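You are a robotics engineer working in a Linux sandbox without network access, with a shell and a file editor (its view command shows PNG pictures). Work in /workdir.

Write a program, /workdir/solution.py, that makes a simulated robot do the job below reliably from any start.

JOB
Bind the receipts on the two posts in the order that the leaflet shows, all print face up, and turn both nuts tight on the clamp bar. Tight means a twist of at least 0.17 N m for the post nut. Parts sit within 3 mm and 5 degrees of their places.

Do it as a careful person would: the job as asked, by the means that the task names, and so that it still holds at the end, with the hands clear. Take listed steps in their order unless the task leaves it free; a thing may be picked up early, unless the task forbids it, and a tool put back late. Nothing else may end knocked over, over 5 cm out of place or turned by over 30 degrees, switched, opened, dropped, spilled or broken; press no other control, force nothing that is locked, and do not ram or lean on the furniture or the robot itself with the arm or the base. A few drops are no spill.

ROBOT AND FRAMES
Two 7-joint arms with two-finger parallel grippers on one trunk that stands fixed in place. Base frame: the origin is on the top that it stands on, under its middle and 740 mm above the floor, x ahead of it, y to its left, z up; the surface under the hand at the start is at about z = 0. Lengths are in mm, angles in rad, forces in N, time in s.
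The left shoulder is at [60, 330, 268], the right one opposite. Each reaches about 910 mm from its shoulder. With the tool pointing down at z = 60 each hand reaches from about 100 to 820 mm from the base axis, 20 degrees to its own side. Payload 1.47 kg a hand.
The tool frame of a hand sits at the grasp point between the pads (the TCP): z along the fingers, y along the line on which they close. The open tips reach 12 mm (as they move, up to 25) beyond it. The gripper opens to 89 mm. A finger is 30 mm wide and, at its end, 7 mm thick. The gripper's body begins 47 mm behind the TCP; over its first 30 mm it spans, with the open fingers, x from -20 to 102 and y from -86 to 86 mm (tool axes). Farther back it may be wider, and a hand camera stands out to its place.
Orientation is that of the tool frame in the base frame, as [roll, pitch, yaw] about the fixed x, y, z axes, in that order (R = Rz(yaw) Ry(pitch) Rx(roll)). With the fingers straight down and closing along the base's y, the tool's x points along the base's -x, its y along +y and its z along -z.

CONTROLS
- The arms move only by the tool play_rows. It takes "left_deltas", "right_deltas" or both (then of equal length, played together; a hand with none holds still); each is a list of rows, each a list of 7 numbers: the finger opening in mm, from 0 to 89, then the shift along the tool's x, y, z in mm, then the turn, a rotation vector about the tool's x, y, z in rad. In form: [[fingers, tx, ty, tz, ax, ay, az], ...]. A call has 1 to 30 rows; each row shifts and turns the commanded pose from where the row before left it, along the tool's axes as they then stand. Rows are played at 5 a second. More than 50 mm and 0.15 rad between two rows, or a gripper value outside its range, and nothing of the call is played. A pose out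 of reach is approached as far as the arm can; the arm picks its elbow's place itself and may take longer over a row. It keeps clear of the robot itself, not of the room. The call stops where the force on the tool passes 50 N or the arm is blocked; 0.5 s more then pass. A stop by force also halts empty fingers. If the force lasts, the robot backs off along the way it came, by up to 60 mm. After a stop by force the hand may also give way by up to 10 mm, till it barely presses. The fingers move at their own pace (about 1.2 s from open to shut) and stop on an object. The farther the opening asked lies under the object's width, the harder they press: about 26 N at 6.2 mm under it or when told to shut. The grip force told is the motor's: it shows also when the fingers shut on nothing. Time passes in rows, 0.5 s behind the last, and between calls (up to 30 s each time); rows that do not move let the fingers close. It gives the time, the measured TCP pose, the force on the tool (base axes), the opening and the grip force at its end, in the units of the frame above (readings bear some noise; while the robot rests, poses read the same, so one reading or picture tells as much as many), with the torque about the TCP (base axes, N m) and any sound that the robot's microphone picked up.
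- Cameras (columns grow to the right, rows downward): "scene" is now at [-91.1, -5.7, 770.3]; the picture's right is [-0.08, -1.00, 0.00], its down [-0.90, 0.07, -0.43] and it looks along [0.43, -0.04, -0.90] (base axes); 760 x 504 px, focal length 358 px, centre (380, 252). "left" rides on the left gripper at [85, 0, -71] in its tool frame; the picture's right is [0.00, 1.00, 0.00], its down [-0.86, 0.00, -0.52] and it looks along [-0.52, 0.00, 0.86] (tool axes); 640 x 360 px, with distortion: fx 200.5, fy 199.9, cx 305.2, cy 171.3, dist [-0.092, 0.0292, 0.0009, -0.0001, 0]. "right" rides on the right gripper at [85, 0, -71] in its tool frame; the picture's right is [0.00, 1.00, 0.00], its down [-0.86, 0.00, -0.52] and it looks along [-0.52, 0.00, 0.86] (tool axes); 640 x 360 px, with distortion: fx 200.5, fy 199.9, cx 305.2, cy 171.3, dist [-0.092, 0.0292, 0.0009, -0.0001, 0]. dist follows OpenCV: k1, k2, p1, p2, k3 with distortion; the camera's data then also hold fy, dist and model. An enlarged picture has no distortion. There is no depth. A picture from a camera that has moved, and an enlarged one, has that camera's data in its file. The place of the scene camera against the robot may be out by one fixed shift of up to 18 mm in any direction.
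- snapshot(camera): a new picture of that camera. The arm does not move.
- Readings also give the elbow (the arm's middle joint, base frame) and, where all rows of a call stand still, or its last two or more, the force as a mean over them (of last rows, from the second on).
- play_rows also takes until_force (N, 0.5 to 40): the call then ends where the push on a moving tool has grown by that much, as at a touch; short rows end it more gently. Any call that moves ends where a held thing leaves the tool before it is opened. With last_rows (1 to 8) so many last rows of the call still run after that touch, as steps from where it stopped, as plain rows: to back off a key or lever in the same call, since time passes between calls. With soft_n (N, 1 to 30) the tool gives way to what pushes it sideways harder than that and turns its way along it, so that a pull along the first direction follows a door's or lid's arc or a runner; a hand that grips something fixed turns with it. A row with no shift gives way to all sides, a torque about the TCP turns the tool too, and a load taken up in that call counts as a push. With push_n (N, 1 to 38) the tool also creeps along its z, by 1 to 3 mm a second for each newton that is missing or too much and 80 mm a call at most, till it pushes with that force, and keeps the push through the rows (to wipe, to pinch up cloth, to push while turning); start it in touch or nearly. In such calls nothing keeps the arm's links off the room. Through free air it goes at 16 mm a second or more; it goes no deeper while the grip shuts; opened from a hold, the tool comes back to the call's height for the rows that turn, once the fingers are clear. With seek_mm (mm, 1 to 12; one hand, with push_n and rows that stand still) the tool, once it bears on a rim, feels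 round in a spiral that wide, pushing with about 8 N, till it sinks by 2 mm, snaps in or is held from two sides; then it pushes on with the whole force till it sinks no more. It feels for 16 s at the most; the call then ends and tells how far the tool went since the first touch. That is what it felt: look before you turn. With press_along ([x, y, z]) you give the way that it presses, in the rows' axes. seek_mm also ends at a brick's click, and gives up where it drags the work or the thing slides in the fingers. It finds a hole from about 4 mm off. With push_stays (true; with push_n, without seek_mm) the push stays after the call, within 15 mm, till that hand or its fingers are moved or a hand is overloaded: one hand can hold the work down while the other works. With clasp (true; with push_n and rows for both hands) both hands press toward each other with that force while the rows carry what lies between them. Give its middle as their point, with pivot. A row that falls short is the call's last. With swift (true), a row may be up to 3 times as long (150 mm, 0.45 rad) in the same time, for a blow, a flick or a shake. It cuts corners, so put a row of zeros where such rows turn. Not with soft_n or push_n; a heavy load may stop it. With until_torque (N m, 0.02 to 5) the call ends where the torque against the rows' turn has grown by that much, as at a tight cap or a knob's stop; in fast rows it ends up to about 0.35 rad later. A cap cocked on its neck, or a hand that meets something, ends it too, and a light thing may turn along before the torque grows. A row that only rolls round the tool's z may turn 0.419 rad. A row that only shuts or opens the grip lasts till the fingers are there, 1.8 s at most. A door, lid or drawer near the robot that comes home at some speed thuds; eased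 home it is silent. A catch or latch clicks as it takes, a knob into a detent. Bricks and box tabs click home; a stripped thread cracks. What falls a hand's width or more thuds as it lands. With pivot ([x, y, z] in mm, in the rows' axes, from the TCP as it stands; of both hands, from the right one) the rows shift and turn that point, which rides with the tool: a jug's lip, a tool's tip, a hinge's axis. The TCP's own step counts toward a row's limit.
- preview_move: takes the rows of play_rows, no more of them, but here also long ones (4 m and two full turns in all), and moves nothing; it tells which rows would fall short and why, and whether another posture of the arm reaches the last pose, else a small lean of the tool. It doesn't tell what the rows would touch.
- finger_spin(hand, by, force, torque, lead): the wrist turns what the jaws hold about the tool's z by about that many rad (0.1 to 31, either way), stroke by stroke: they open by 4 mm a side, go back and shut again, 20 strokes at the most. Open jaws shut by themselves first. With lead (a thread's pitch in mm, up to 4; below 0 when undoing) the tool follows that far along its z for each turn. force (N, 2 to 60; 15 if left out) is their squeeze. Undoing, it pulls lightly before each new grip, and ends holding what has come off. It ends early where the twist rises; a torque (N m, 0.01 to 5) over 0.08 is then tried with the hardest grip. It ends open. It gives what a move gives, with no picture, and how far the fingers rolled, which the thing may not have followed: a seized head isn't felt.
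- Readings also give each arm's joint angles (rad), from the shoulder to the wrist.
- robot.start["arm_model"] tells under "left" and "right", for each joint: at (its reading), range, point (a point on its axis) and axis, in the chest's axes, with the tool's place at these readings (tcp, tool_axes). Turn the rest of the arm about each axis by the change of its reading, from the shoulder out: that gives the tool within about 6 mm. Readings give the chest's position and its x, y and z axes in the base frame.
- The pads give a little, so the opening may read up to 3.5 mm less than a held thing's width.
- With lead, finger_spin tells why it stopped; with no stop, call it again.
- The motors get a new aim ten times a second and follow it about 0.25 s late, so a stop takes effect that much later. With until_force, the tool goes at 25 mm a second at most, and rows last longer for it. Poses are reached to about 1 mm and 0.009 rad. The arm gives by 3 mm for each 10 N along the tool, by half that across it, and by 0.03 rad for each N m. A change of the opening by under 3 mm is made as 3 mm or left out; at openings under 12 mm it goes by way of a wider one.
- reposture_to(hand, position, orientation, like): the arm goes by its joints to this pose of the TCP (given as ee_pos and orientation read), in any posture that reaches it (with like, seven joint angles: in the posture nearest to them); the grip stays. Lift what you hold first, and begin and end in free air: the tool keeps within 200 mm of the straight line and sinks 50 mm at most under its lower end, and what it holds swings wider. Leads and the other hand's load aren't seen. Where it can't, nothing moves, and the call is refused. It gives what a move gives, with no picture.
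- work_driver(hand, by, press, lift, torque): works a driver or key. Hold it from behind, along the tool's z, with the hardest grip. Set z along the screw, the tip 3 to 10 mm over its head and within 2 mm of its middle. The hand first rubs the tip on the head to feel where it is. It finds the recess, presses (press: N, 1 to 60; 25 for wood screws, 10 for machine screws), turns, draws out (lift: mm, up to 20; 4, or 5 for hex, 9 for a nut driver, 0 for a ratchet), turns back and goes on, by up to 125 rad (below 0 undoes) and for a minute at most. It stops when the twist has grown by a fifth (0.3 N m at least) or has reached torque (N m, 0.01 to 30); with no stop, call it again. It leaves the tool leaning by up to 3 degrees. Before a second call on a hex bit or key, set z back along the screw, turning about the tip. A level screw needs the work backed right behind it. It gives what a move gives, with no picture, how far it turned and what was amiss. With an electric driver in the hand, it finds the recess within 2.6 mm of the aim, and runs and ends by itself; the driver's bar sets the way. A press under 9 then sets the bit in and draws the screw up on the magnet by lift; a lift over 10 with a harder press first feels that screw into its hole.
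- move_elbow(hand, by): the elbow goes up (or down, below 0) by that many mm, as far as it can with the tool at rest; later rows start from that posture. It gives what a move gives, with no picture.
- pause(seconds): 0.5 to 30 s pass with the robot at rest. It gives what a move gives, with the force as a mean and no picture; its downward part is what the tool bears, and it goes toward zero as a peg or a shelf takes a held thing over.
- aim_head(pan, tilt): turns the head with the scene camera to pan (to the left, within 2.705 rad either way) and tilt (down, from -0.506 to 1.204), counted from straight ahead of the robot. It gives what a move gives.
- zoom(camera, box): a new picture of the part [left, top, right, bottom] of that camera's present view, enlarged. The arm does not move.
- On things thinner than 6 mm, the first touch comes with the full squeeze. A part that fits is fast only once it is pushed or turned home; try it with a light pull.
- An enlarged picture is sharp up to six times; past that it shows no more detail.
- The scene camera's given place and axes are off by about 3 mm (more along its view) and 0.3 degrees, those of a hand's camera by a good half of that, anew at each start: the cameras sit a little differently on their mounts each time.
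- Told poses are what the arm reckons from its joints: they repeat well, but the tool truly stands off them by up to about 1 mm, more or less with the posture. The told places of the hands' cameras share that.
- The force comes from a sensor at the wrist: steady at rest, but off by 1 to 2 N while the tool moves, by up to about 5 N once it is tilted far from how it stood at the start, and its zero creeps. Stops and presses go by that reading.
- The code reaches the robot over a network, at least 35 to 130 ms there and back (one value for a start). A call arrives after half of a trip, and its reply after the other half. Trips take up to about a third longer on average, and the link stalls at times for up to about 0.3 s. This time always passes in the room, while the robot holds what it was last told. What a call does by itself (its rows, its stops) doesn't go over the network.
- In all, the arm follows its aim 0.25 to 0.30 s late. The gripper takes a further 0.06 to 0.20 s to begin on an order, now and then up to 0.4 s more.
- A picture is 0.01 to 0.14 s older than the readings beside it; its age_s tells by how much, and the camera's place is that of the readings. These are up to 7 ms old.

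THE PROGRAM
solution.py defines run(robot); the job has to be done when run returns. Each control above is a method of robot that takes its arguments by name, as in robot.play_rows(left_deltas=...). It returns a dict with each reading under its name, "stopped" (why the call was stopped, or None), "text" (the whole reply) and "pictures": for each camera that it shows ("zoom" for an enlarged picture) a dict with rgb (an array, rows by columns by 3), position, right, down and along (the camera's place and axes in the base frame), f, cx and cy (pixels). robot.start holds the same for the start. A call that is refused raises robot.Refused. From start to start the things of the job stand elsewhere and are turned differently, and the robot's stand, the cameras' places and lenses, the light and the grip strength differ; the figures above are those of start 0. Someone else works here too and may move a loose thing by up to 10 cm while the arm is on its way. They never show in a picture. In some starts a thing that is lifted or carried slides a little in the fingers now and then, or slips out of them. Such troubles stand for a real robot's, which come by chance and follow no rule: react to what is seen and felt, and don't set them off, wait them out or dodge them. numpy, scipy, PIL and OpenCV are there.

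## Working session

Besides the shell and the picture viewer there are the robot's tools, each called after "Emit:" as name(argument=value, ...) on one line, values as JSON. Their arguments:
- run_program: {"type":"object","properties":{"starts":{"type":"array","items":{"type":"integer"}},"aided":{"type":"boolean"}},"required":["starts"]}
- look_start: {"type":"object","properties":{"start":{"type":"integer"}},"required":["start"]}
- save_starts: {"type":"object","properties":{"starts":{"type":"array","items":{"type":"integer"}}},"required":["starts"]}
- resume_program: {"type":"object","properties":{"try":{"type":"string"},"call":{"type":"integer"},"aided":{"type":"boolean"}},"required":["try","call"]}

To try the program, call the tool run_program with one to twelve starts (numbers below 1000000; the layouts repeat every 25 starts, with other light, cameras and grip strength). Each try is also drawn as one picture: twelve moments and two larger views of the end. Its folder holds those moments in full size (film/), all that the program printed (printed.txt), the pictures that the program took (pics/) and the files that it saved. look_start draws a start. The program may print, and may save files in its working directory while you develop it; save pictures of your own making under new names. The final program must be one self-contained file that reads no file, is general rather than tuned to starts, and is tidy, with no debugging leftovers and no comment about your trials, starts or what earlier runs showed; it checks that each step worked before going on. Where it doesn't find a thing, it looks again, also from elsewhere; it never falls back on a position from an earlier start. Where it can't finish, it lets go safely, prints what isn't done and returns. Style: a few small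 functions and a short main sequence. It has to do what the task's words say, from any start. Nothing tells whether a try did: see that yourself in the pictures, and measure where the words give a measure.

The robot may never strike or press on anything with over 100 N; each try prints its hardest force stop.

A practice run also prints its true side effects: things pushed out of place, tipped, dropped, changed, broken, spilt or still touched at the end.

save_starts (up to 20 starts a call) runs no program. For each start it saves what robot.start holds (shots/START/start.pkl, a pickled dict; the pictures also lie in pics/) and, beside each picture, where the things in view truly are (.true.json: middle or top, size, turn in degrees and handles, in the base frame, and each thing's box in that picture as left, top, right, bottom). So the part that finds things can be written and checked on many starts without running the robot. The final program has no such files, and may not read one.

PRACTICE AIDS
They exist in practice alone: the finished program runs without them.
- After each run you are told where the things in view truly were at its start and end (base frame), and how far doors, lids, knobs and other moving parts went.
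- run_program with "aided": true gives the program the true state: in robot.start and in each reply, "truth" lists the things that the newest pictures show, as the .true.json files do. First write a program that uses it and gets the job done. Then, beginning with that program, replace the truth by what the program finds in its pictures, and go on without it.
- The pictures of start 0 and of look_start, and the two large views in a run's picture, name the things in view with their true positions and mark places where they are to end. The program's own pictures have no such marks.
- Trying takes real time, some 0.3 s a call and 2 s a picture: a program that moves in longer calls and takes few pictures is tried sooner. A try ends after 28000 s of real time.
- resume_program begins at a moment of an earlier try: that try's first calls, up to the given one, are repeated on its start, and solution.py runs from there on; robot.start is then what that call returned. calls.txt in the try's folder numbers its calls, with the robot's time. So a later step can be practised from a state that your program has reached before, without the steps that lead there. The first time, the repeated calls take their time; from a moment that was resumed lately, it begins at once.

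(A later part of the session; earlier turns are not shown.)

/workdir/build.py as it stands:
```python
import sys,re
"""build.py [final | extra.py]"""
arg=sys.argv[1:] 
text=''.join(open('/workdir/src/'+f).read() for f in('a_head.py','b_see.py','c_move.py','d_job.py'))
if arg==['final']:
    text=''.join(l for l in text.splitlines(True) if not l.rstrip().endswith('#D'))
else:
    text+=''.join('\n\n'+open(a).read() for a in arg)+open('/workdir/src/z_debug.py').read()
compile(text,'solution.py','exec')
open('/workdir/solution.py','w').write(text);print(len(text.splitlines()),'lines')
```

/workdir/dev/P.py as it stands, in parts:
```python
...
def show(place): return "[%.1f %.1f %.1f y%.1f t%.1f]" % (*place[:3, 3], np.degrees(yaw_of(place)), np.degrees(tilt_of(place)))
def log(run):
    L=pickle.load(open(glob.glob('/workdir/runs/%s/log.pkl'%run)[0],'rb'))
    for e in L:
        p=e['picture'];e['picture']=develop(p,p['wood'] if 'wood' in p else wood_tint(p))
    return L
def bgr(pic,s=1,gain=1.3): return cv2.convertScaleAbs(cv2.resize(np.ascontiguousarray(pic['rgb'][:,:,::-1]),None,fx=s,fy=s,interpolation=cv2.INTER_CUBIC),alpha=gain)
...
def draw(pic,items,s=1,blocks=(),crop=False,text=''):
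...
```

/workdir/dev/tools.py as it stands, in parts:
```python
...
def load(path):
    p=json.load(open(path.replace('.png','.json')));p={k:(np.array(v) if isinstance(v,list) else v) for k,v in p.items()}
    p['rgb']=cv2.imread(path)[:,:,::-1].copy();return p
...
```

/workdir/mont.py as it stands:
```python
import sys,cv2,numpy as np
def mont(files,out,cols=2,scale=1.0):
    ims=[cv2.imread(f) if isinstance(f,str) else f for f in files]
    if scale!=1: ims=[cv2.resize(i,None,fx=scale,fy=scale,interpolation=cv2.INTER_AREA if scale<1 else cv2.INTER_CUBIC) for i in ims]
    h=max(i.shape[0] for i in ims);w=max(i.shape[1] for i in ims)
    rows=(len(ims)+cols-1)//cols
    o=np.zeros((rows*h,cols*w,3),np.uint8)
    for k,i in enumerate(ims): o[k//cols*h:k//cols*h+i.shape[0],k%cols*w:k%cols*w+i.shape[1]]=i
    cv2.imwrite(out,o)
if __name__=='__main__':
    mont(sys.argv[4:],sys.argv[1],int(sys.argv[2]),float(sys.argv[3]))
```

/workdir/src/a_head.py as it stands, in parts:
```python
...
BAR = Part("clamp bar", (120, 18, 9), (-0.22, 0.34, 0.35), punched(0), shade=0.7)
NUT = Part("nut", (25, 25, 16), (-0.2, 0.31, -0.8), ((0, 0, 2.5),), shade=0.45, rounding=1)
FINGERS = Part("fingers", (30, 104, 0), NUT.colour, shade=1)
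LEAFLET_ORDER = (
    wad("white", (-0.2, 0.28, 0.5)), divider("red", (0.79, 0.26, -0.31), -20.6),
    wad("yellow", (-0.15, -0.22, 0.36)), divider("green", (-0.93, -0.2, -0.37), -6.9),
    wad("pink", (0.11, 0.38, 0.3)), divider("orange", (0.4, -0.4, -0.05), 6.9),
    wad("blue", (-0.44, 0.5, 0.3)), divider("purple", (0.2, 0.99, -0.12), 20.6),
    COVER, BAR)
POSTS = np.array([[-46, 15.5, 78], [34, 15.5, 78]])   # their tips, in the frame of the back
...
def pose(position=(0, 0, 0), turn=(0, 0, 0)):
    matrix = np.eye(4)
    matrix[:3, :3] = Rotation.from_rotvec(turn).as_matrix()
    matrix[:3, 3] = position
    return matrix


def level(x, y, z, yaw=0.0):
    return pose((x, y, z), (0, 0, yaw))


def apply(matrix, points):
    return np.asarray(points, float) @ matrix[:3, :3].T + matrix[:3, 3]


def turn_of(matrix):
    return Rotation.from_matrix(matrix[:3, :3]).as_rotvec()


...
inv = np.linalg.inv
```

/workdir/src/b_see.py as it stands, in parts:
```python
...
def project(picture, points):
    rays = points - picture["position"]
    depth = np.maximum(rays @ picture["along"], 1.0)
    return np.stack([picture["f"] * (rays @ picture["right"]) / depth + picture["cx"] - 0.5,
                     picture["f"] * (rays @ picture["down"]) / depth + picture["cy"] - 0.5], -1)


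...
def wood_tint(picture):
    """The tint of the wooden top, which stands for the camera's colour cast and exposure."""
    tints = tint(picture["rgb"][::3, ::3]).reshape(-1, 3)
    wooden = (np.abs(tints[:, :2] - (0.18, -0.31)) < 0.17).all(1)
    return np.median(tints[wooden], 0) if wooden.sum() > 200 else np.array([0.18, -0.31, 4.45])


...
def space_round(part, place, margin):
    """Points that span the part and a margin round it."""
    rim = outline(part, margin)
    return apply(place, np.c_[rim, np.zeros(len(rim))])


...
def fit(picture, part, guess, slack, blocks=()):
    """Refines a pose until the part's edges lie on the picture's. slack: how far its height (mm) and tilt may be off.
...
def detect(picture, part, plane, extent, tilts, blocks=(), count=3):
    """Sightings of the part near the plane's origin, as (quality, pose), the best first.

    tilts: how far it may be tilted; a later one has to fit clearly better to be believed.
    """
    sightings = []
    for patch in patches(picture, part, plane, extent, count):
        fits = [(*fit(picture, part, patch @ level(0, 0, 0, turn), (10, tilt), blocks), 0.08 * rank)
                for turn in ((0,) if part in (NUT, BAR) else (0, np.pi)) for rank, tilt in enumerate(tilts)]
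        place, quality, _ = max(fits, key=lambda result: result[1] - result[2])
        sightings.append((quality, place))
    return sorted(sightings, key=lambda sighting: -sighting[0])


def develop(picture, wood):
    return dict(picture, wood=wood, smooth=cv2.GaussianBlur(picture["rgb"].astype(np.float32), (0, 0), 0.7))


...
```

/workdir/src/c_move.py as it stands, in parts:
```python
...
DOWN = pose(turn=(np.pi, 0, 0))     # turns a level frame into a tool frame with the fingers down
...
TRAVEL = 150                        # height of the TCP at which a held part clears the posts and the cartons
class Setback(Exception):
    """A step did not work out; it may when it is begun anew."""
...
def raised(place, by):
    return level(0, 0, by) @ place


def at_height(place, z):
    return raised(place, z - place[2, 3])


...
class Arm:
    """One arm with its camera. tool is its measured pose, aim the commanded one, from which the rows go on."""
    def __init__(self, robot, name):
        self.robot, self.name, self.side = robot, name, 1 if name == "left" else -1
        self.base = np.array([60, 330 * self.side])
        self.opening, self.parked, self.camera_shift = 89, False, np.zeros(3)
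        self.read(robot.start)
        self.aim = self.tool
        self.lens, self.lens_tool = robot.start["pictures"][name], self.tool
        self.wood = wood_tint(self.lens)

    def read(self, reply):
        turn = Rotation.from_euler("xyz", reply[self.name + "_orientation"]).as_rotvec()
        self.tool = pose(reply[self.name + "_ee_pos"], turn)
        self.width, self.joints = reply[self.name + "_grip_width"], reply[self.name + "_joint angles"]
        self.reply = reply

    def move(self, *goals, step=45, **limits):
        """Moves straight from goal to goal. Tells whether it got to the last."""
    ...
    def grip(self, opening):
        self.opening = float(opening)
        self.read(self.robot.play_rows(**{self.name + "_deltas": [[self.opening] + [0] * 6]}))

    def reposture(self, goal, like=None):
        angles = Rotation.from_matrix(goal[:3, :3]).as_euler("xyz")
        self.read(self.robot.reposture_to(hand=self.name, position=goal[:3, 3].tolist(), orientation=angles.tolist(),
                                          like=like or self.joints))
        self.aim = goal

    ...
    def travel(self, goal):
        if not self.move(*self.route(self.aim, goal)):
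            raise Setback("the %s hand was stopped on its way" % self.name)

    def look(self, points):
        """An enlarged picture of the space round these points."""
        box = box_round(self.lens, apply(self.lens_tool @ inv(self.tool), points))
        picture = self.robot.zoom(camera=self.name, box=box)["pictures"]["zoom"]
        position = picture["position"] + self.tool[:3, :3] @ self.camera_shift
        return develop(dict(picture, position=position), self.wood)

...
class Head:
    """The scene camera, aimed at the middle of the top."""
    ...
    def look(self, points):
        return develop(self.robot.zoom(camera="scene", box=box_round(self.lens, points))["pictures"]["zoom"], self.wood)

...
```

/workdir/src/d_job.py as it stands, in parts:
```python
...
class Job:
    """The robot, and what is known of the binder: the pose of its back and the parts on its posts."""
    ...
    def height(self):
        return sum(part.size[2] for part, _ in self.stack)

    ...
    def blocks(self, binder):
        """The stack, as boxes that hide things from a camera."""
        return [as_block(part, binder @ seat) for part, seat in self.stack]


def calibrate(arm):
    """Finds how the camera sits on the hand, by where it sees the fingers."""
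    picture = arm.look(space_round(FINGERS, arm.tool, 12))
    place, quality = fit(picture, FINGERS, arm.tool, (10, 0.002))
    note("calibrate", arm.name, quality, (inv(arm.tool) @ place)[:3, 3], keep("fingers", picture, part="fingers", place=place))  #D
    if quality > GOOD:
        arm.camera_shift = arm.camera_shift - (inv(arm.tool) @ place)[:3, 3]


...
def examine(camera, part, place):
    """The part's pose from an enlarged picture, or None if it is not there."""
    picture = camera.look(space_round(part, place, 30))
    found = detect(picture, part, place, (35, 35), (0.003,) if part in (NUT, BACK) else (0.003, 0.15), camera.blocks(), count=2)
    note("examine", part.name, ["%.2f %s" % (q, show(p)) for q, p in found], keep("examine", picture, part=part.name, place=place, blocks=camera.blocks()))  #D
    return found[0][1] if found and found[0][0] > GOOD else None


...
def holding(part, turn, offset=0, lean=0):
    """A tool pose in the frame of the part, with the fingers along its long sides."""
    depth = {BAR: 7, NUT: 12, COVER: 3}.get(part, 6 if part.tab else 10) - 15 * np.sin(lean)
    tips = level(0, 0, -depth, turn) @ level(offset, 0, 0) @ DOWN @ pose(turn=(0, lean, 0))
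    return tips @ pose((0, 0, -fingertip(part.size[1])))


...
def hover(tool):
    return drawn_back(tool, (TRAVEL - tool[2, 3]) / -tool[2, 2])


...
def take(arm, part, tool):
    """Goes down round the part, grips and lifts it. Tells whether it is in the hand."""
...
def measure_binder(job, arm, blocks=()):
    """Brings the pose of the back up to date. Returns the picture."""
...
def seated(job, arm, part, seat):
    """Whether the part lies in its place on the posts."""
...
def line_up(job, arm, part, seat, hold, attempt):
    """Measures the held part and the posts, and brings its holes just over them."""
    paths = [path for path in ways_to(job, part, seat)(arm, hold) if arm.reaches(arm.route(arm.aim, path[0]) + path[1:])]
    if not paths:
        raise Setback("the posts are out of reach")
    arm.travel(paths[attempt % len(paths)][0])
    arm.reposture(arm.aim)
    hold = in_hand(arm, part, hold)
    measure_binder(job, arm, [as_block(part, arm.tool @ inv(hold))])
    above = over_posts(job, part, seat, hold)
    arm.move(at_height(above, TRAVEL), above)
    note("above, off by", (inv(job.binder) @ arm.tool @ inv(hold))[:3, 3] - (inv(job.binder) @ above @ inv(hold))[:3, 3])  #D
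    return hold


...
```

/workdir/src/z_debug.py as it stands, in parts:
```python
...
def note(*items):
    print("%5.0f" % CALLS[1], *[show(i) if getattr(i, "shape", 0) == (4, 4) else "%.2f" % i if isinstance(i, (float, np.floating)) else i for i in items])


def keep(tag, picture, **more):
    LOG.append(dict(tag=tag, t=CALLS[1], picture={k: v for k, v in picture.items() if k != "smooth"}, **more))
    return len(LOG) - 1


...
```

View /workdir/view/a.png

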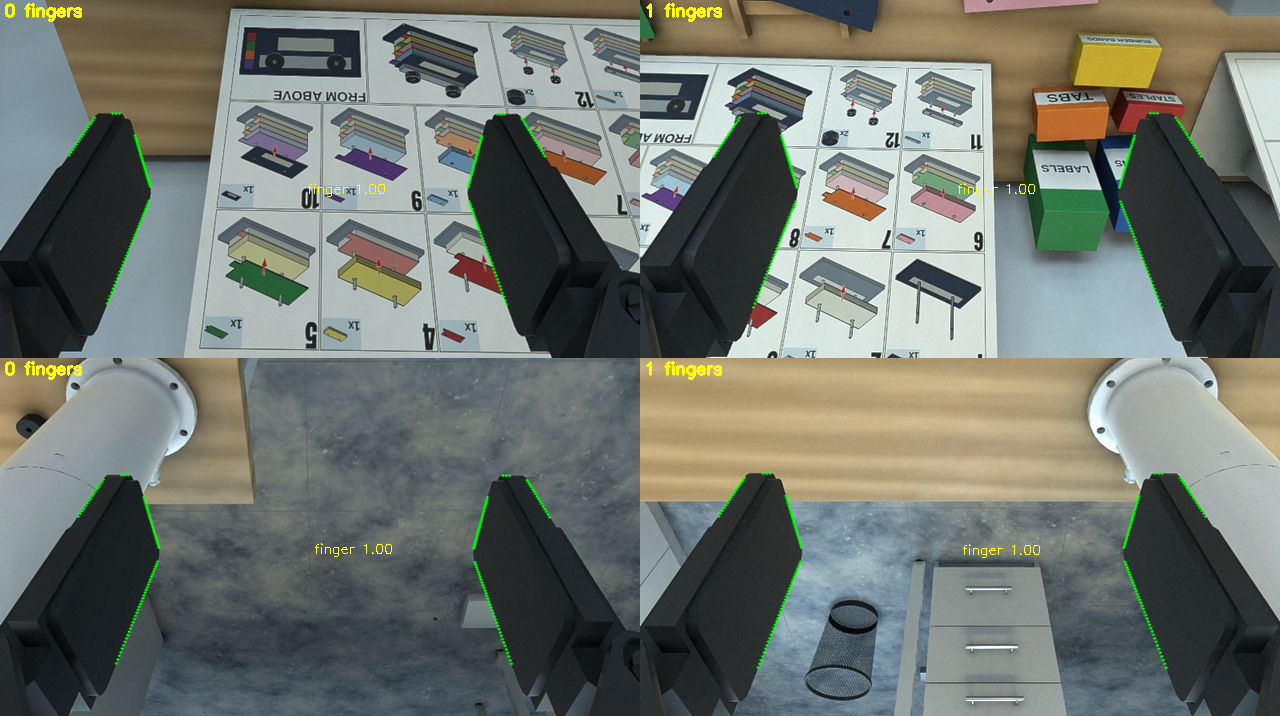

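```bash
cd /workdir; ls runs/015_start0/pics | head -5; python - <<'E'
import sys;sys.path.insert(0,'dev')
from P import *
for r in('015*','016*'):
  L=log(r)
  for i,e in enumerate(L):
    if e['tag'] in('held','side') :
        p=e['picture'];T=e['tool'];C=np.eye(4);C[:3,:3]=np.c_[p['right'],p['down'],p['along']];C[:3,3]=p['position']
        D=inv(T)@C
        print(i,show(T),D[:3,3],np.round(turn_of(D)*1000,1),p['f'],p['cx'],p['cy'])
E
cat runs/015_start0/pics/$(ls runs/015_start0/pics | grep json | sed -n 12p)
```

```text
000_left.json
000_left.png
000_right.json
000_right.png
000_scene.json
10 [213.4 -112.5 149.6 y90.5 t0.1] [ 81.29   0.9  -67.18] [-426.4 -426.4 1529.3] 318.5 320.2 147.9
17 [409.4 -44.5 150.0 y-89.3 t0.1] [ 83.98   3.72 -70.24] [-425.5 -424.2 1528. ] 311.4 318.5 147.7
25 [407.2 -36.5 149.7 y-89.2 t14.4] [ 81.91   1.53 -66.72] [-426.2 -425.7 1529.4] 287.8 320.1 142.1
32 [408.0 -43.4 149.5 y-89.0 t0.1] [ 84.1    3.83 -70.18] [-425.1 -425.2 1529.8] 311.4 318.5 147.7
39 [198.3 -103.9 150.1 y90.6 t0.1] [ 81.33   1.09 -67.31] [-425.2 -425.9 1529.4] 318.5 320.2 147.9
46 [408.8 -43.8 149.7 y-89.3 t0.1] [ 83.76   3.94 -70.1 ] [-425.3 -425.7 1528.4] 311.4 318.5 147.7
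53 [408.3 -42.8 150.2 y-89.8 t0.1] [ 84.06   3.65 -70.1 ] [-425.5 -426.2 1528. ] 320.1 317.6 148.6
60 [406.9 -41.3 149.6 y-89.0 t0.2] [ 83.92   3.5  -69.93] [-425.4 -427.3 1528.9] 311.4 318.5 147.7
67 [198.3 -104.2 149.6 y90.9 t0.1] [ 81.23   0.91 -67.01] [-426.3 -426.7 1528.7] 317.5 320.2 160.9
74 [393.4 -44.8 149.2 y-89.6 t0.3] [ 82.47   1.5  -66.98] [-425.  -426.2 1528.7] 355.6 320.3 145.7
2 [288.5 -189.7 109.8 y-90.0 t17.4] [ 85.12   1.83 -71.1 ] [-425.2 -424.5 1529.2] 713.3 400.1 -95.6
3 [288.6 -189.6 110.2 y-90.1 t34.4] [ 85.19   2.08 -71.01] [-425.3 -427.  1527.7] 912.0 423.0 -12.3
4 [399.4 -70.2 100.3 y-0.1 t0.2] [ 84.46   2.36 -70.42] [-426.2 -425.4 1528.8] 746.6 320.5 -280.1
5 [210.2 -69.7 69.1 y179.8 t0.1] [ 82.46  -0.79 -66.9 ] [-425.5 -426.4 1528.5] 603.6 307.5 -288.0
6 [210.2 -69.7 69.1 y179.8 t0.1] [ 82.46  -0.79 -66.9 ] [-425.5 -426.4 1528.5] 940.6 629.3 -592.3
{"position": [-94.0, -10.0, 768.6], "right": [-0.1497, -0.9887, 0.0], "down": [-0.9032, 0.1367, -0.4068], "along": [0.4022, -0.0609, -0.9135], "f": 594.6, "cx": 376.7, "cy": 207.2, "age_s": 0.014}
```

```bash
cd /workdir; python - <<'E'
import sys;sys.path.insert(0,'dev')
from P import *
def cam(p):
    C=np.eye(4);C[:3,:3]=np.c_[p['right'],p['down'],p['along']];C[:3,3]=p['position'];return C
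for r in('015*','016*'):
  L=log(r)
  for i,e in enumerate(L[:2]):
        p=e['picture'];D=inv(e['place'])@cam(p)
        print(i,show(e['place']),'camera in true tool',D[:3,3],np.round(turn_of(D)*1000,1),p['f'],p['cx'],p['cy'])
import pickle
for s in range(0,12):
    S=pickle.load(open(f'shots/{s}/start.pkl','rb'))
    o=[]
    for n in('right','left'):
        T=pose(S[n+'_ee_pos'],Rotation.from_euler('xyz',S[n+'_orientation']).as_rotvec())
        D=inv(T)@cam(S['pictures'][n]);o.append(D[:3,3])
    print(s,*o)
E
grep -n "" runs/015_start0/calls.txt | head -8; python - <<'E'
import json
for n in ('right','left'): print(json.load(open(f'/workdir/start0/pics/000_{n}.json')))
E
```

```text
0 [426.5 -178.4 305.2 y179.9 t0.1] camera in true tool [ 84.2    2.42 -70.03] [-425.  -426.3 1527. ] 423.0 318.0 42.0
1 [366.3 126.9 315.0 y180.0 t0.0] camera in true tool [ 82.14   0.72 -67.18] [-426.  -427.5 1528.7] 416.8 320.3 41.7
0 [200.2 -518.2 301.1 y-0.1 t0.3] camera in true tool [ 84.41   2.4  -70.17] [-425.7 -426.7 1526.9] 420.1 325.0 46.1
1 [202.8 520.4 302.9 y-0.0 t0.1] camera in true tool [ 82.05   0.58 -67.33] [-425.5 -425.6 1528.3] 416.8 324.9 43.9
0 [ 85.76  -0.72 -71.17] [ 85.5   -0.21 -69.8 ]
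1 [ 85.7    0.08 -71.  ] [ 85.3   -0.09 -69.9 ]
2 [ 85.4   -0.61 -71.2 ] [ 85.3   -0.51 -69.9 ]
3 [ 85.26   0.6  -71.07] [ 85.64   0.41 -69.83]
4 [ 84.86  -0.49 -71.67] [ 84.94  -0.65 -69.43]
5 [ 84.94   0.46 -70.93] [ 85.     0.36 -69.8 ]
6 [ 85.06   0.81 -71.07] [ 85.24   0.88 -69.53]
7 [ 85.04  -0.88 -71.13] [ 85.2   -0.51 -69.8 ]
8 [ 84.46  -0.12 -70.77] [ 84.76   0.07 -70.37]
9 [ 85.13   0.58 -71.08] [ 85.3    0.49 -69.7 ]
10 [ 84.5   -0.71 -71.7 ] [ 84.6   -0.61 -69.7 ]
11 [ 85.36  -0.89 -71.17] [ 85.3   -0.42 -69.3 ]
1:1 1.2 s aim_head
2:2 1.2 s snapshot
3:3 1.3 s zoom
4:4 1.4 s zoom
5:5 2.5 s play_rows
6:6 8.1 s play_rows
7:7 9.2 s reposture_to
8:8 10.2 s play_rows
{'position': [342.3, -175.8, 375.1], 'right': [-0.0006, 1.0, -0.001], 'down': [0.8551, 0.001, 0.5185], 'along': [0.5185, -0.0006, -0.8551], 'f': 200.5, 'cx': 305.2, 'cy': 171.3, 'fy': 199.9, 'dist': [-0.092, 0.0292, 0.0009, -0.0001, 0], 'model': 'radial', 'age_s': 0.029}
{'position': [284.1, 127.7, 382.2], 'right': [0.0009, 1.0, -0.0003], 'down': [0.8555, -0.0007, 0.5178], 'along': [0.5178, -0.0007, -0.8555], 'f': 200.5, 'cx': 305.2, 'cy': 171.3, 'fy': 199.9, 'dist': [-0.092, 0.0292, 0.0009, -0.0001, 0], 'model': 'radial', 'age_s': 0.03}
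```

```bash
cd /workdir; python - <<'E'
p='src/c_move.py';s=open(p).read()
s=s.replace("self.opening, self.parked, self.camera_shift = 89, False, np.zeros(3)","self.opening, self.parked = 89, False")
s=s.replace("        self.wood = wood_tint(self.lens)\n\n    def read","        self.eye, self.wood = apply(inv(self.tool), self.lens[\"position\"]), wood_tint(self.lens)\n\n    def read")
s=s.replace("""        position = picture["position"] + self.tool[:3, :3] @ self.camera_shift
        return develop(dict(picture, position=position), self.wood)""","""        return develop(dict(picture, position=apply(self.tool, self.eye)), self.wood)""")
open(p,'w').write(s)
p='src/d_job.py';s=open(p).read()
s=s.replace("arm.camera_shift = arm.camera_shift - (inv(arm.tool) @ place)[:3, 3]","arm.eye = apply(inv(place), picture[\"position\"])")
s=s.replace("(inv(arm.tool) @ place)[:3, 3], keep(\"fingers\"","apply(inv(place), picture[\"position\"]), keep(\"fingers\"")
s=s.replace("found = detect(picture, part, place, (35, 35), (0.003,)","found = detect(picture, part, place, (35, 35), (0.003,)")
open(p,'w').write(s)
p='src/b_see.py';s=open(p).read()
s=s.replace("(10, tilt), blocks), 0.08 * rank)","(0.3 if part is NUT else 10, tilt), blocks), 0.08 * rank)")
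open(p,'w').write(s)
E
cat > dev/x2.py <<'E'
def restore(robot, binder, count, eyes, parked):
    job = Job.__new__(Job)
    job.robot = robot
    robot.start = dict(robot.start, pictures={n: robot.snapshot(camera=n)["pictures"][n] for n in ("left", "right")})
    job.arms = [Arm(robot, "right"), Arm(robot, "left")]
    job.head, job.stack, job.binder = Head(robot), [], binder
    for arm, eye, p in zip(job.arms, eyes, parked):
        arm.eye, arm.parked = np.array(eye), p
        arm.opening = 89 if arm.width > 85 else arm.width - 7
    for part in LEAFLET_ORDER[:count]:
        job.stack.append((part, job.seat(part)))
    return job


def say(arm, reply):
    arm.read(reply)
    arm.aim = arm.tool
    note(arm.tool, "w", arm.width, "F", reply[arm.name + "_ft_force"], "T", reply[arm.name + "_wrist_torque"], "|", reply["stopped"], "|",
         [l for l in reply["text"].splitlines() if not l.startswith(("left_", "right_", "time", "chest", "head"))])


def run(robot):
    job = restore(robot, level(304, -68.5, 9, np.radians(90.6)), 10, [(84.3, 2.4, -70.1), (82.1, 0.65, -67.25)], [True, False])
    arm = job.arms[1]
    say(arm, robot.play_rows(left_deltas=[[arm.opening] + [0] * 6] * 3, push_n=6, seek_mm=2))
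    arm.grip(26)
    arm.move(hover(arm.aim), step=25)
    arm.grip(89)
    measure_binder(job, arm)
    seated(job, arm, BAR, job.stack[-1][1])
    seat = level(*POSTS[1][:2], job.height() + 16)
    arm.travel(level(308, 115, 150) @ DOWN)
    place = examine(arm, NUT, level(308, 115, 16))
    place = level(*place[:2, 3], 16, 0)
    hold = holding(NUT, 0)
    take(arm, NUT, place @ hold)
    seat = seat @ level(0, 0, 0, np.pi)
    hold = line_up(job, arm, NUT, seat, hold, 0)
    arm.move(raised(arm.aim, -15), step=3, until_force=3)
    note("nut bottom at", (arm.tool @ inv(hold))[2, 3] - 16)
    keep("nut", arm.look(space_round(NUT, arm.tool @ inv(hold), 25)))
    for k in range(4):
        say(arm, robot.finger_spin(hand="left", by=31, force=15, torque=0.3, lead=1.0))
        keep("nut", arm.look(space_round(NUT, arm.tool @ inv(hold), 25)))
    arm.opening = arm.width
    arm.move(at_height(arm.aim, TRAVEL))
E
python build.py dev/x2.py
```

```text
830 lines
```

Emit:
resume_program(try="015_start0", call=329)

```text
start 0: the program crashed; ended at 478 s after 22 calls; force stops 0; side effects: none; picture: runs/017_start0/film.png
truly, at the start (base frame, mm): binder back middle [305.0, -68.0, 44.0], turned 91.0 degrees; receipt wad middle [306.0, 291.0, 6.0], turned -82.0 degrees; tab divider middle [309.0, -259.0, 13.0], turned -88.0 degrees; receipt wad middle [133.0, 201.0, 6.0], turned -93.0 degrees; tab divider middle [479.0, -254.0, 13.0], turned -88.0 degrees; receipt wad middle [443.0, 196.0, 6.0], turned -85.0 degrees; tab divider middle [224.0, -261.0, 13.0], turned -88.0 degrees; receipt wad middle [140.0, -77.0, 6.0], turned -158.0 degrees; tab divider middle [394.0, -256.0, 13.0], turned -88.0 degrees; binder cover middle [449.0, -15.0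, 11.0], turned -107.0 degrees; clamp bar middle [377.0, 24.0, 5.0], turned -91.0 degrees; post nut middle [40.0, -223.0, 8.0], turned 110.0 degrees; post nut middle [308.0, 115.0, 8.0], turned 137.0 degrees; divider rest middle [352.0, -250.0, 6.0], turned -88.0 degrees; leaflet middle [632.0, -50.0, 133.0], turned -92.0 degrees; cover rest middle [475.0, -40.0, 6.0], turned -90.0 degrees
truly, at the end (base frame, mm): binder back middle [304.0, -68.0, 44.0], turned 90.0 degrees; receipt wad middle [304.0, -74.0, 15.0], turned 90.0 degrees; tab divider middle [304.0, -67.0, 22.0], turned 90.0 degrees; receipt wad middle [305.0, -73.0, 29.0], turned 90.0 degrees; tab divider middle [305.0, -66.0, 35.0], turned 90.0 degrees; receipt wad middle [304.0, -74.0, 42.0], turned 90.0 degrees; tab divider middle [305.0, -67.0, 49.0], turned 90.0 degrees; receipt wad middle [304.0, -73.0, 56.0], turned 90.0 degrees; tab divider middle [304.0, -66.0, 62.0], turned 90.0 degrees; binder cover middle [305.0, -73.0, 65.0], turned 90.0 degrees; clamp bar middle [290.0, -74.0, 71.0], turned -89.0 degrees; post nut middle [40.0, -223.0, 8.0], turned 110.0 degrees; post nut middle [308.0, 115.0, 8.0], turned 137.0 degrees; cover rest middle [475.0, -40.0, 6.0], turned -90.0 degrees; leaflet middle [632.0, -50.0, 133.0], turned -92.0 degrees; divider rest middle [352.0, -250.0, 6.0], turned -88.0 degrees
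  456 [289.0 -74.6 91.5 y-89.1 t0.4] w 18.00 F [-1.6, 0.7, 5.8] T [0.12, 0.04, 0.03] | None | ["left joints allow a turn about the tool's z of: [3.316, -3.665]", 'the left tool went since the first touch: [0.2, 0.8, -3.7]']
  460 binder ['1.00 [303.8 -68.8 9.5 y90.3 t0.0]', '1.00 [303.8 -68.8 9.5 y90.3 t0.0]'] 0
  460 seated 1.00 [0.1 -0.7 0.3 y0.1 t0.7] 1
  464 examine nut ['0.55 [307.1 113.8 16.0 y-0.2 t0.0]'] 2
  469 take nut [307.1 113.8 29.2 y0.0 t0.0] short 2.54 width 34.80
  478 in hand 0.00 [0.4 3.2 0.0 y-0.0 t0.0] 3
end: robot time 478, calls 22, cpu 1
Traceback (most recent call last):
  File "solution.py", line 827, in run
    plain_run(Spy(robot))
    ~~~~~~~~~^^^^^^^^^^^^
  File "solution.py", line 775, in run
    hold = line_up(job, arm, NUT, seat, hold, 0)
  File "solution.py", line 686, in line_up
    hold = in_hand(arm, part, hold)
  File "solution.py", line 619, in in_hand
    raise Setback("the %s is not in the hand as it should be" % part.name)
<run_path>.Setback: the nut is not in the hand as it should be
```

```bash
cd /workdir; cat > /tmp/t.py <<'E'
import sys;sys.path.insert(0,'/workdir/dev')
from P import *
ims=[]
for r,i in(('017*',2),('011_start1',15),('011_start1',16),('011_start5',19),('011_start12',19),('011_start3',17)):
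    e=log(r)[i];pic=e['picture']
    G=e['place'] if 'place' in e else level(*e['truth']['centre'][:2],16)
    S=detect(pic,NUT,G,(35,35),(.003,),e['blocks'],count=1)
    if not S: print(r,i,'none',e.get('truth'));continue
    q,T=S[0];print(r,i,q,show(T),e.get('truth',{}).get('centre'),pic['f'])
    px=project(pic,T[:3,3]).astype(int);s=1600/pic['f']*1.6
    im=draw(pic,[(NUT,T,q)],s);c=(px*s).astype(int);im=im[max(0,c[1]-170):c[1]+170,max(0,c[0]-170):c[0]+170]
    ims.append(cv2.convertScaleAbs(im,alpha=1.6))
mont(ims,'view/a.png',3)
E
python /tmp/t.py
```

```text
017* 2 0.54869646 [307.1 113.8 16.0 y-0.2 t0.0] None 800.1
011_start1 15 0.8293188 [197.1 70.7 16.0 y-0.5 t0.0] [198.0, 71.0, 8.0] 357.0
011_start1 16 0.79493785 [257.6 -115.8 16.0 y-0.6 t0.0] [258.0, -115.0, 8.0] 357.1
011_start5 19 0.6105655 [254.5 -25.2 16.0 y-0.3 t0.0] [254.0, -26.0, 8.0] 357.1
011_start12 19 0.60385954 [226.5 -312.2 16.0 y-0.3 t0.0] [225.0, -309.0, 8.0] 355.1
011_start3 17 none {'name': 'receipt wad', 'centre': [477.0, 160.0, 6.0], 'size': [130.0, 55.0, 12.0], 'yaw': -89.0, 'tilt': 0, 'foot_top_z': [0.0, 12.0]}
```

View /workdir/view/a.png

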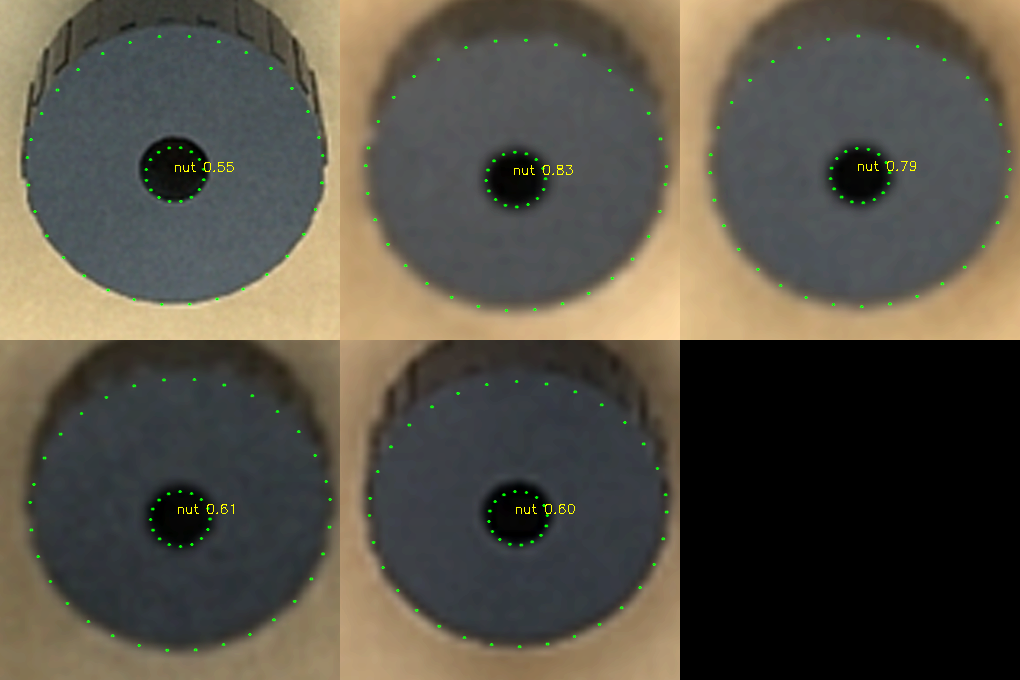

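```bash
cd /workdir; python - <<'E'
p='src/a_head.py';s=open(p).read()
s=s.replace("((0, 0, 2.5),), shade=0.45, rounding=1)","((0, 0, 2.85),), shade=0.45)")
open(p,'w').write(s)
p='src/c_move.py';s=open(p).read()
s=s.replace("""            raise Setback("the %s hand was stopped on its way" % self.name)
""","""            raise Setback("the %s hand was stopped on its way" % self.name)
        self.reposture(goal)
""")
open(p,'w').write(s)
p='src/d_job.py';s=open(p).read()
s=s.replace("    arm.reposture(arm.aim)\n","")
open(p,'w').write(s)
E
python /tmp/t.py; python build.py dev/x2.py
```

```text
017* 2 0.8982935 [307.6 113.9 16.1 y-0.9 t0.0] None 800.1
011_start1 15 0.8874742 [197.2 70.9 16.0 y0.2 t0.0] [198.0, 71.0, 8.0] 357.0
011_start1 16 0.79368925 [257.5 -115.6 16.0 y0.2 t0.0] [258.0, -115.0, 8.0] 357.1
011_start5 19 0.76802886 [254.6 -24.9 16.0 y-0.0 t0.0] [254.0, -26.0, 8.0] 357.1
011_start12 19 0.776548 [226.4 -311.8 16.0 y-0.4 t0.0] [225.0, -309.0, 8.0] 355.1
011_start3 17 none {'name': 'receipt wad', 'centre': [477.0, 160.0, 6.0], 'size': [130.0, 55.0, 12.0], 'yaw': -89.0, 'tilt': 0, 'foot_top_z': [0.0, 12.0]}
830 lines
```

Emit:
resume_program(try="015_start0", call=329)

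```text
start 0: the program ran to its end; ended at 678 s after 36 calls; force stops 0; side effects: none; picture: runs/018_start0/film.png
truly, at the start (base frame, mm): binder back middle [305.0, -68.0, 44.0], turned 91.0 degrees; receipt wad middle [306.0, 291.0, 6.0], turned -82.0 degrees; tab divider middle [309.0, -259.0, 13.0], turned -88.0 degrees; receipt wad middle [133.0, 201.0, 6.0], turned -93.0 degrees; tab divider middle [479.0, -254.0, 13.0], turned -88.0 degrees; receipt wad middle [443.0, 196.0, 6.0], turned -85.0 degrees; tab divider middle [224.0, -261.0, 13.0], turned -88.0 degrees; receipt wad middle [140.0, -77.0, 6.0], turned -158.0 degrees; tab divider middle [394.0, -256.0, 13.0], turned -88.0 degrees; binder cover middle [449.0, -15.0, 11.0], turned -107.0 degrees; clamp bar middle [377.0, 24.0, 5.0], turned -91.0 degrees; post nut middle [40.0, -223.0, 8.0], turned 110.0 degrees; post nut middle [308.0, 115.0, 8.0], turned 137.0 degrees; divider rest middle [352.0, -250.0, 6.0], turned -88.0 degrees; leaflet middle [632.0, -50.0, 133.0], turned -92.0 degrees; cover rest middle [475.0, -40.0, 6.0], turned -90.0 degrees
truly, at the end (base frame, mm): binder back middle [301.0, -68.0, 44.0], turned 84.0 degrees; receipt wad middle [300.0, -74.0, 15.0], turned 84.0 degrees; tab divider middle [301.0, -67.0, 22.0], turned 84.0 degrees; receipt wad middle [301.0, -73.0, 28.0], turned 84.0 degrees; tab divider middle [301.0, -67.0, 35.0], turned 84.0 degrees; receipt wad middle [299.0, -74.0, 42.0], turned 84.0 degrees; tab divider middle [301.0, -67.0, 49.0], turned 84.0 degrees; receipt wad middle [300.0, -74.0, 55.0], turned 84.0 degrees; tab divider middle [301.0, -67.0, 62.0], turned 84.0 degrees; binder cover middle [300.0, -74.0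, 64.0], turned 84.0 degrees; clamp bar middle [284.0, -73.0, 70.0], turned -95.0 degrees; post nut middle [40.0, -223.0, 8.0], turned 110.0 degrees; post nut middle [289.0, -32.0, 83.0], turned -87.0 degrees; cover rest middle [475.0, -40.0, 6.0], turned -90.0 degrees; divider rest middle [352.0, -250.0, 6.0], turned -88.0 degrees; leaflet middle [632.0, -50.0, 133.0], turned -92.0 degrees
  456 [287.3 -75.5 91.6 y-89.8 t0.1] w 18.00 F [0.0, 4.5, 6.8] T [0.04, -0.02, 0.11] | None | ["left joints allow a turn about the tool's z of: [3.316, -3.491]", 'the left tool went since the first touch: [-1.5, 0.0, -3.7]']
  460 binder ['0.99 [302.8 -69.1 9.0 y90.0 t0.0]', '0.99 [302.8 -69.1 9.0 y90.0 t0.0]'] 0
  460 seated 1.00 [-0.7 0.3 1.0 y0.2 t0.9] 1
  465 examine nut ['0.90 [307.9 113.8 16.1 y-0.9 t0.0]'] 2
  472 take nut [307.9 113.8 29.2 y0.0 t0.0] short 0.65 width 24.80
  479 in hand 0.73 [0.9 -0.2 1.5 y-0.0 t0.1] 3
  479 binder ['0.78 [302.1 -68.6 8.8 y90.1 t0.0]', '0.78 [302.1 -68.6 8.8 y90.1 t0.0]'] 4
  481 above, off by [-0.35  0.66 -0.47]
  483 stop stopped in row 6 (left hand): the force on the tool changed by as much as was asked; the commanded pose now lies on the row's line, as far along as the tool got [287.3 -33.8 108.4] [-0.1, -0.1, 0.5] [0.02, 0.0, 0.01]
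  483 nut bottom at 80.73
  546 [287.2 -34.7 105.3 y149.6 t0.3] w 38.00 F [-0.3, 0.0, 0.0] T [0.0, -0.04, 0.0] | None | ['fingers rolled: 17.802', 'strokes: 7']
  608 [287.8 -34.0 103.3 y149.1 t0.8] w 38.00 F [-0.3, 0.0, 0.2] T [0.01, -0.04, 0.01] | None | ['fingers rolled: 15.708', 'strokes: 6']
  656 [288.9 -33.8 100.9 y-176.3 t0.2] w 37.20 F [-0.2, -0.2, 0.3] T [0.03, -0.02, 0.0] | the twist at the wrist rose to the torque asked for | ['fingers rolled: 4.904', 'strokes: 6', 'stopped: the twist at the wrist rose to the torque asked for']
  677 [289.6 -33.7 100.7 y-19.3 t0.4] w 35.20 F [-0.1, -0.1, 0.1] T [0.0, 0.0, 0.01] | the twist at the wrist rose to the torque asked for | ['fingers rolled: 0.279', 'strokes: 2', 'stopped: the twist at the wrist rose to the torque asked for']
end: robot time 678, calls 36, cpu 1
```

```bash
cd /workdir; ls -l --time-style=full-iso runs/*/printed.txt | tail -5 | awk '{print $7,$9}'; python - <<'E'
import sys;sys.path.insert(0,'dev')
from P import *
L=log('018*')
mont([draw(L[3]['picture'],[(NUT,L[3]['place'],.7)],.8,L[3]['blocks'])]+[bgr(e['picture'],.8,1.5) for e in L[5:]],'view/a.png',3)
E
```

```text
19:06:17.740046484 runs/014_start0/printed.txt
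19:25:13.408094385 runs/015_start0/printed.txt
19:37:38.168312557 runs/016_start0/printed.txt
19:48:43.894834471 runs/017_start0/printed.txt
20:06:46.628896092 runs/018_start0/printed.txt
```

View /workdir/view/a.png

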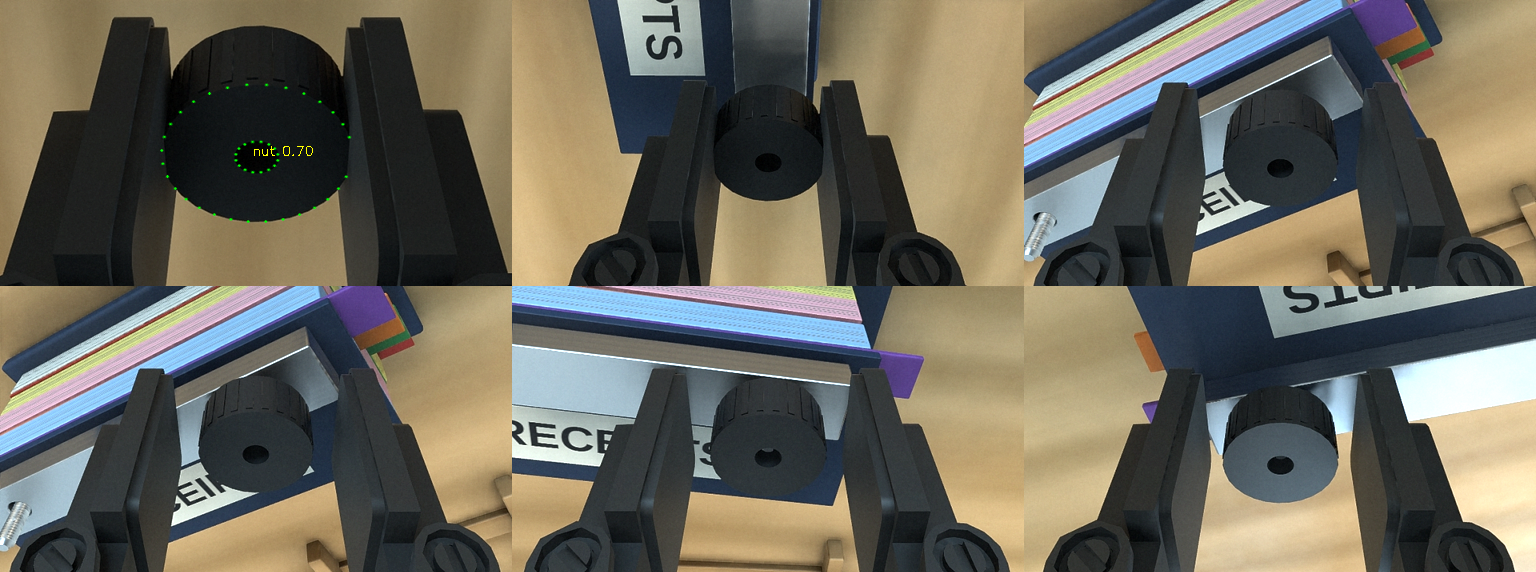

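```bash
cd /workdir; tail -14 runs/018_start0/calls.txt; python - <<'E'
s=open('dev/x2.py').read()
open('dev/x0.py','w').write(s[:s.index('def run(robot)')])
E
cat > dev/x3.py <<'E'
def roll(arm, by, opening, pace=0.4, lead=0.0, still=2, **limits):
    count = int(abs(by) / pace) + 1
    rows = [[opening, 0, 0, lead * by / count / 6.283, 0, 0, by / count]] * count + [[opening] + [0] * 6] * still
    say(arm, arm.robot.play_rows(left_deltas=rows, **limits))


def run(robot):
    job = restore(robot, level(302, -68.5, 9, np.radians(90)), 10, [(84.3, 2.4, -70.1), (82.1, 0.65, -67.25)], [True, False])
    arm = job.arms[1]
    arm.opening = 34
    arm.move(raised(arm.aim, 3))
    note(arm.joints)
    for k in range(3):
        roll(arm, -3, 34)
        arm.grip(15)
        roll(arm, 3, 15, lead=0.9, until_torque=0.12)
        arm.grip(34)
        picture = arm.look(space_round(NUT, level(287.5, -34, 91), 25))
        note(detect(picture, NUT, level(287.5, -34, 91), (10, 10), (.003,), arm.blocks(), 1)[0][0], fit(picture, NUT, level(287.5, -34, 91), (5, .003), arm.blocks())[0], keep("nut", picture))
    for torque in (0.2, 0.3, 0.45, 0.6, 0.9, 1.3):
        roll(arm, -1, 34)
        arm.grip(0)
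        say(arm, robot.play_rows(left_deltas=[[0] * 7] * 6, push_n=25))
        roll(arm, 1, 0, pace=0.05, until_torque=torque, push_n=25)
        say(arm, robot.pause(seconds=0.5))
        arm.grip(34)
        arm.reposture(at_height(arm.tool, 104))
        keep("nut", arm.look(space_round(NUT, level(287.5, -34, 91), 45)))
    arm.move(at_height(arm.aim, TRAVEL))
E
python build.py dev/x0.py dev/x3.py
```

```text
352 479.3 s zoom
353 479.4 s zoom
354 481.4 s play_rows
355 483.2 s play_rows
356 483.3 s zoom
357 546.3 s finger_spin
358 546.4 s zoom
359 608.3 s finger_spin
360 608.4 s zoom
361 655.7 s finger_spin
362 655.7 s zoom
363 676.9 s finger_spin
364 677.0 s zoom
365 678.2 s play_rows
836 lines
```

Emit:
resume_program(try="018_start0", call=360)

```text
start 0: the program ran to its end; ended at 711 s after 69 calls; force stops 0; side effects: none; picture: runs/019_start0/film.png
truly, at the start (base frame, mm): binder back middle [305.0, -68.0, 44.0], turned 91.0 degrees; receipt wad middle [306.0, 291.0, 6.0], turned -82.0 degrees; tab divider middle [309.0, -259.0, 13.0], turned -88.0 degrees; receipt wad middle [133.0, 201.0, 6.0], turned -93.0 degrees; tab divider middle [479.0, -254.0, 13.0], turned -88.0 degrees; receipt wad middle [443.0, 196.0, 6.0], turned -85.0 degrees; tab divider middle [224.0, -261.0, 13.0], turned -88.0 degrees; receipt wad middle [140.0, -77.0, 6.0], turned -158.0 degrees; tab divider middle [394.0, -256.0, 13.0], turned -88.0 degrees; binder cover middle [449.0, -15.0, 11.0], turned -107.0 degrees; clamp bar middle [377.0, 24.0, 5.0], turned -91.0 degrees; post nut middle [40.0, -223.0, 8.0], turned 110.0 degrees; post nut middle [308.0, 115.0, 8.0], turned 137.0 degrees; divider rest middle [352.0, -250.0, 6.0], turned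 -88.0 degrees; leaflet middle [632.0, -50.0, 133.0], turned -92.0 degrees; cover rest middle [475.0, -40.0, 6.0], turned -90.0 degrees
truly, at the end (base frame, mm): binder back middle [295.0, -63.0, 44.0], turned 97.0 degrees; receipt wad middle [296.0, -69.0, 15.0], turned 96.0 degrees; tab divider middle [296.0, -62.0, 22.0], turned 96.0 degrees; receipt wad middle [297.0, -68.0, 28.0], turned 97.0 degrees; tab divider middle [296.0, -62.0, 35.0], turned 96.0 degrees; receipt wad middle [295.0, -69.0, 42.0], turned 97.0 degrees; tab divider middle [296.0, -62.0, 49.0], turned 96.0 degrees; receipt wad middle [296.0, -69.0, 55.0], turned 97.0 degrees; tab divider middle [295.0, -62.0, 62.0], turned 96.0 degrees; binder cover middle [296.0, -69.0, 64.0], turned 96.0 degrees; clamp bar middle [280.0, -72.0, 70.0], turned -83.0 degrees; post nut middle [40.0, -223.0, 8.0], turned 110.0 degrees; post nut middle [276.0, -31.0, 83.0], turned -5.0 degrees; cover rest middle [475.0, -40.0, 6.0], turned -90.0 degrees; divider rest middle [352.0, -250.0, 6.0], turned -88.0 degrees; leaflet middle [632.0, -50.0, 133.0], turned -92.0 degrees
3, 0.13, -0.05] | None | ["left joints allow a turn about the tool's z of: [6.283, 0.0]"]
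  663 [292.3 -38.5 100.3 y143.0 t0.2] w 23.20 F [-1.3, 1.2, 1.2] T [-0.01, -0.03, -0.08] | stopped in row 9 (left hand): the torque grew by the amount asked; the commanded pose is now the measured one | ["left joints allow a turn about the tool's z of: [6.283, -0.175]", 'stopped in row 9 (left hand): the torque grew by the amount asked; the commanded pose is now the measured one']
  664 [292.3 -38.5 100.3 y143.0 t0.2] w 23.20 F [-1.7, 0.8, 0.5] T [-0.01, -0.03, -0.1] | None | []
  667 [292.5 -39.2 103.6 y161.4 t0.2] w 34.00 F [0.0, -0.1, 0.0] T [0.02, 0.0, 0.01] | None | ["left hand out of reach, approached as far as the arm can: row 2 (row 2: the arm would meet the robot's body; short by 0.0 mm and 0.332 rad)", "left joints allow a turn about the tool's z of: [6.283, 0.0]"]
  671 [294.5 -36.7 100.2 y161.5 t0.1] w 24.80 F [-6.3, 9.6, 26.6] T [0.23, 0.18, -0.07] | None | ["left joints allow a turn about the tool's z of: [6.283, 0.0]"]
  678 [289.9 -45.1 99.9 y104.7 t1.1] w 23.20 F [-12.9, -3.3, 25.8] T [-0.06, 0.26, 0.43] | None | ["left joints allow a turn about the tool's z of: [5.76, -0.873]"]
  679 [290.0 -45.0 99.9 y104.7 t1.1] w 23.20 F [-12.5, -3.4, 25.5] T [-0.02, 0.3, 0.4] | None | []
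  683 [290.5 -43.6 103.7 y161.8 t0.9] w 34.80 F [-0.2, 4.4, 0.1] T [0.08, -0.05, -0.02] | None | ["left joints allow a turn about the tool's z of: [6.283, 0.0]"]
  686 [291.8 -44.2 100.3 y162.1 t1.0] w 23.20 F [-5.3, 9.8, 26.3] T [0.56, 0.3, -0.1] | None | ["left joints allow a turn about the tool's z of: [6.283, 0.0]"]
  691 [292.2 -56.6 99.5 y104.2 t2.1] w 0.00 F [-1.1, -13.1, 24.5] T [0.09, 0.12, 0.1] | None | ["left joints allow a turn about the tool's z of: [5.76, -0.873]"]
  692 [292.2 -56.5 99.5 y104.2 t2.1] w 0.00 F [-0.9, -12.9, 24.4] T [0.07, 0.16, 0.09] | None | []
  697 [294.0 -57.0 105.0 y160.9 t2.1] w 34.00 F [3.2, 0.0, 1.4] T [0.03, -0.09, -0.07] | None | ["left joints allow a turn about the tool's z of: [6.283, 0.0]"]
  700 [293.1 -57.2 99.5 y160.8 t2.1] w 0.00 F [-7.2, 5.5, 23.9] T [0.3, 0.37, 0.0] | None | ["left joints allow a turn about the tool's z of: [6.283, 0.0]"]
  705 [291.1 -63.0 99.9 y103.6 t2.5] w 0.00 F [-9.5, -4.0, 25.1] T [0.23, 0.34, 0.15] | None | ["left joints allow a turn about the tool's z of: [5.76, -0.873]"]
  706 [291.2 -63.0 99.9 y103.6 t2.5] w 0.00 F [-9.5, -3.9, 25.1] T [0.23, 0.34, 0.15] | None | []
end: robot time 710, calls 69, cpu 1
```

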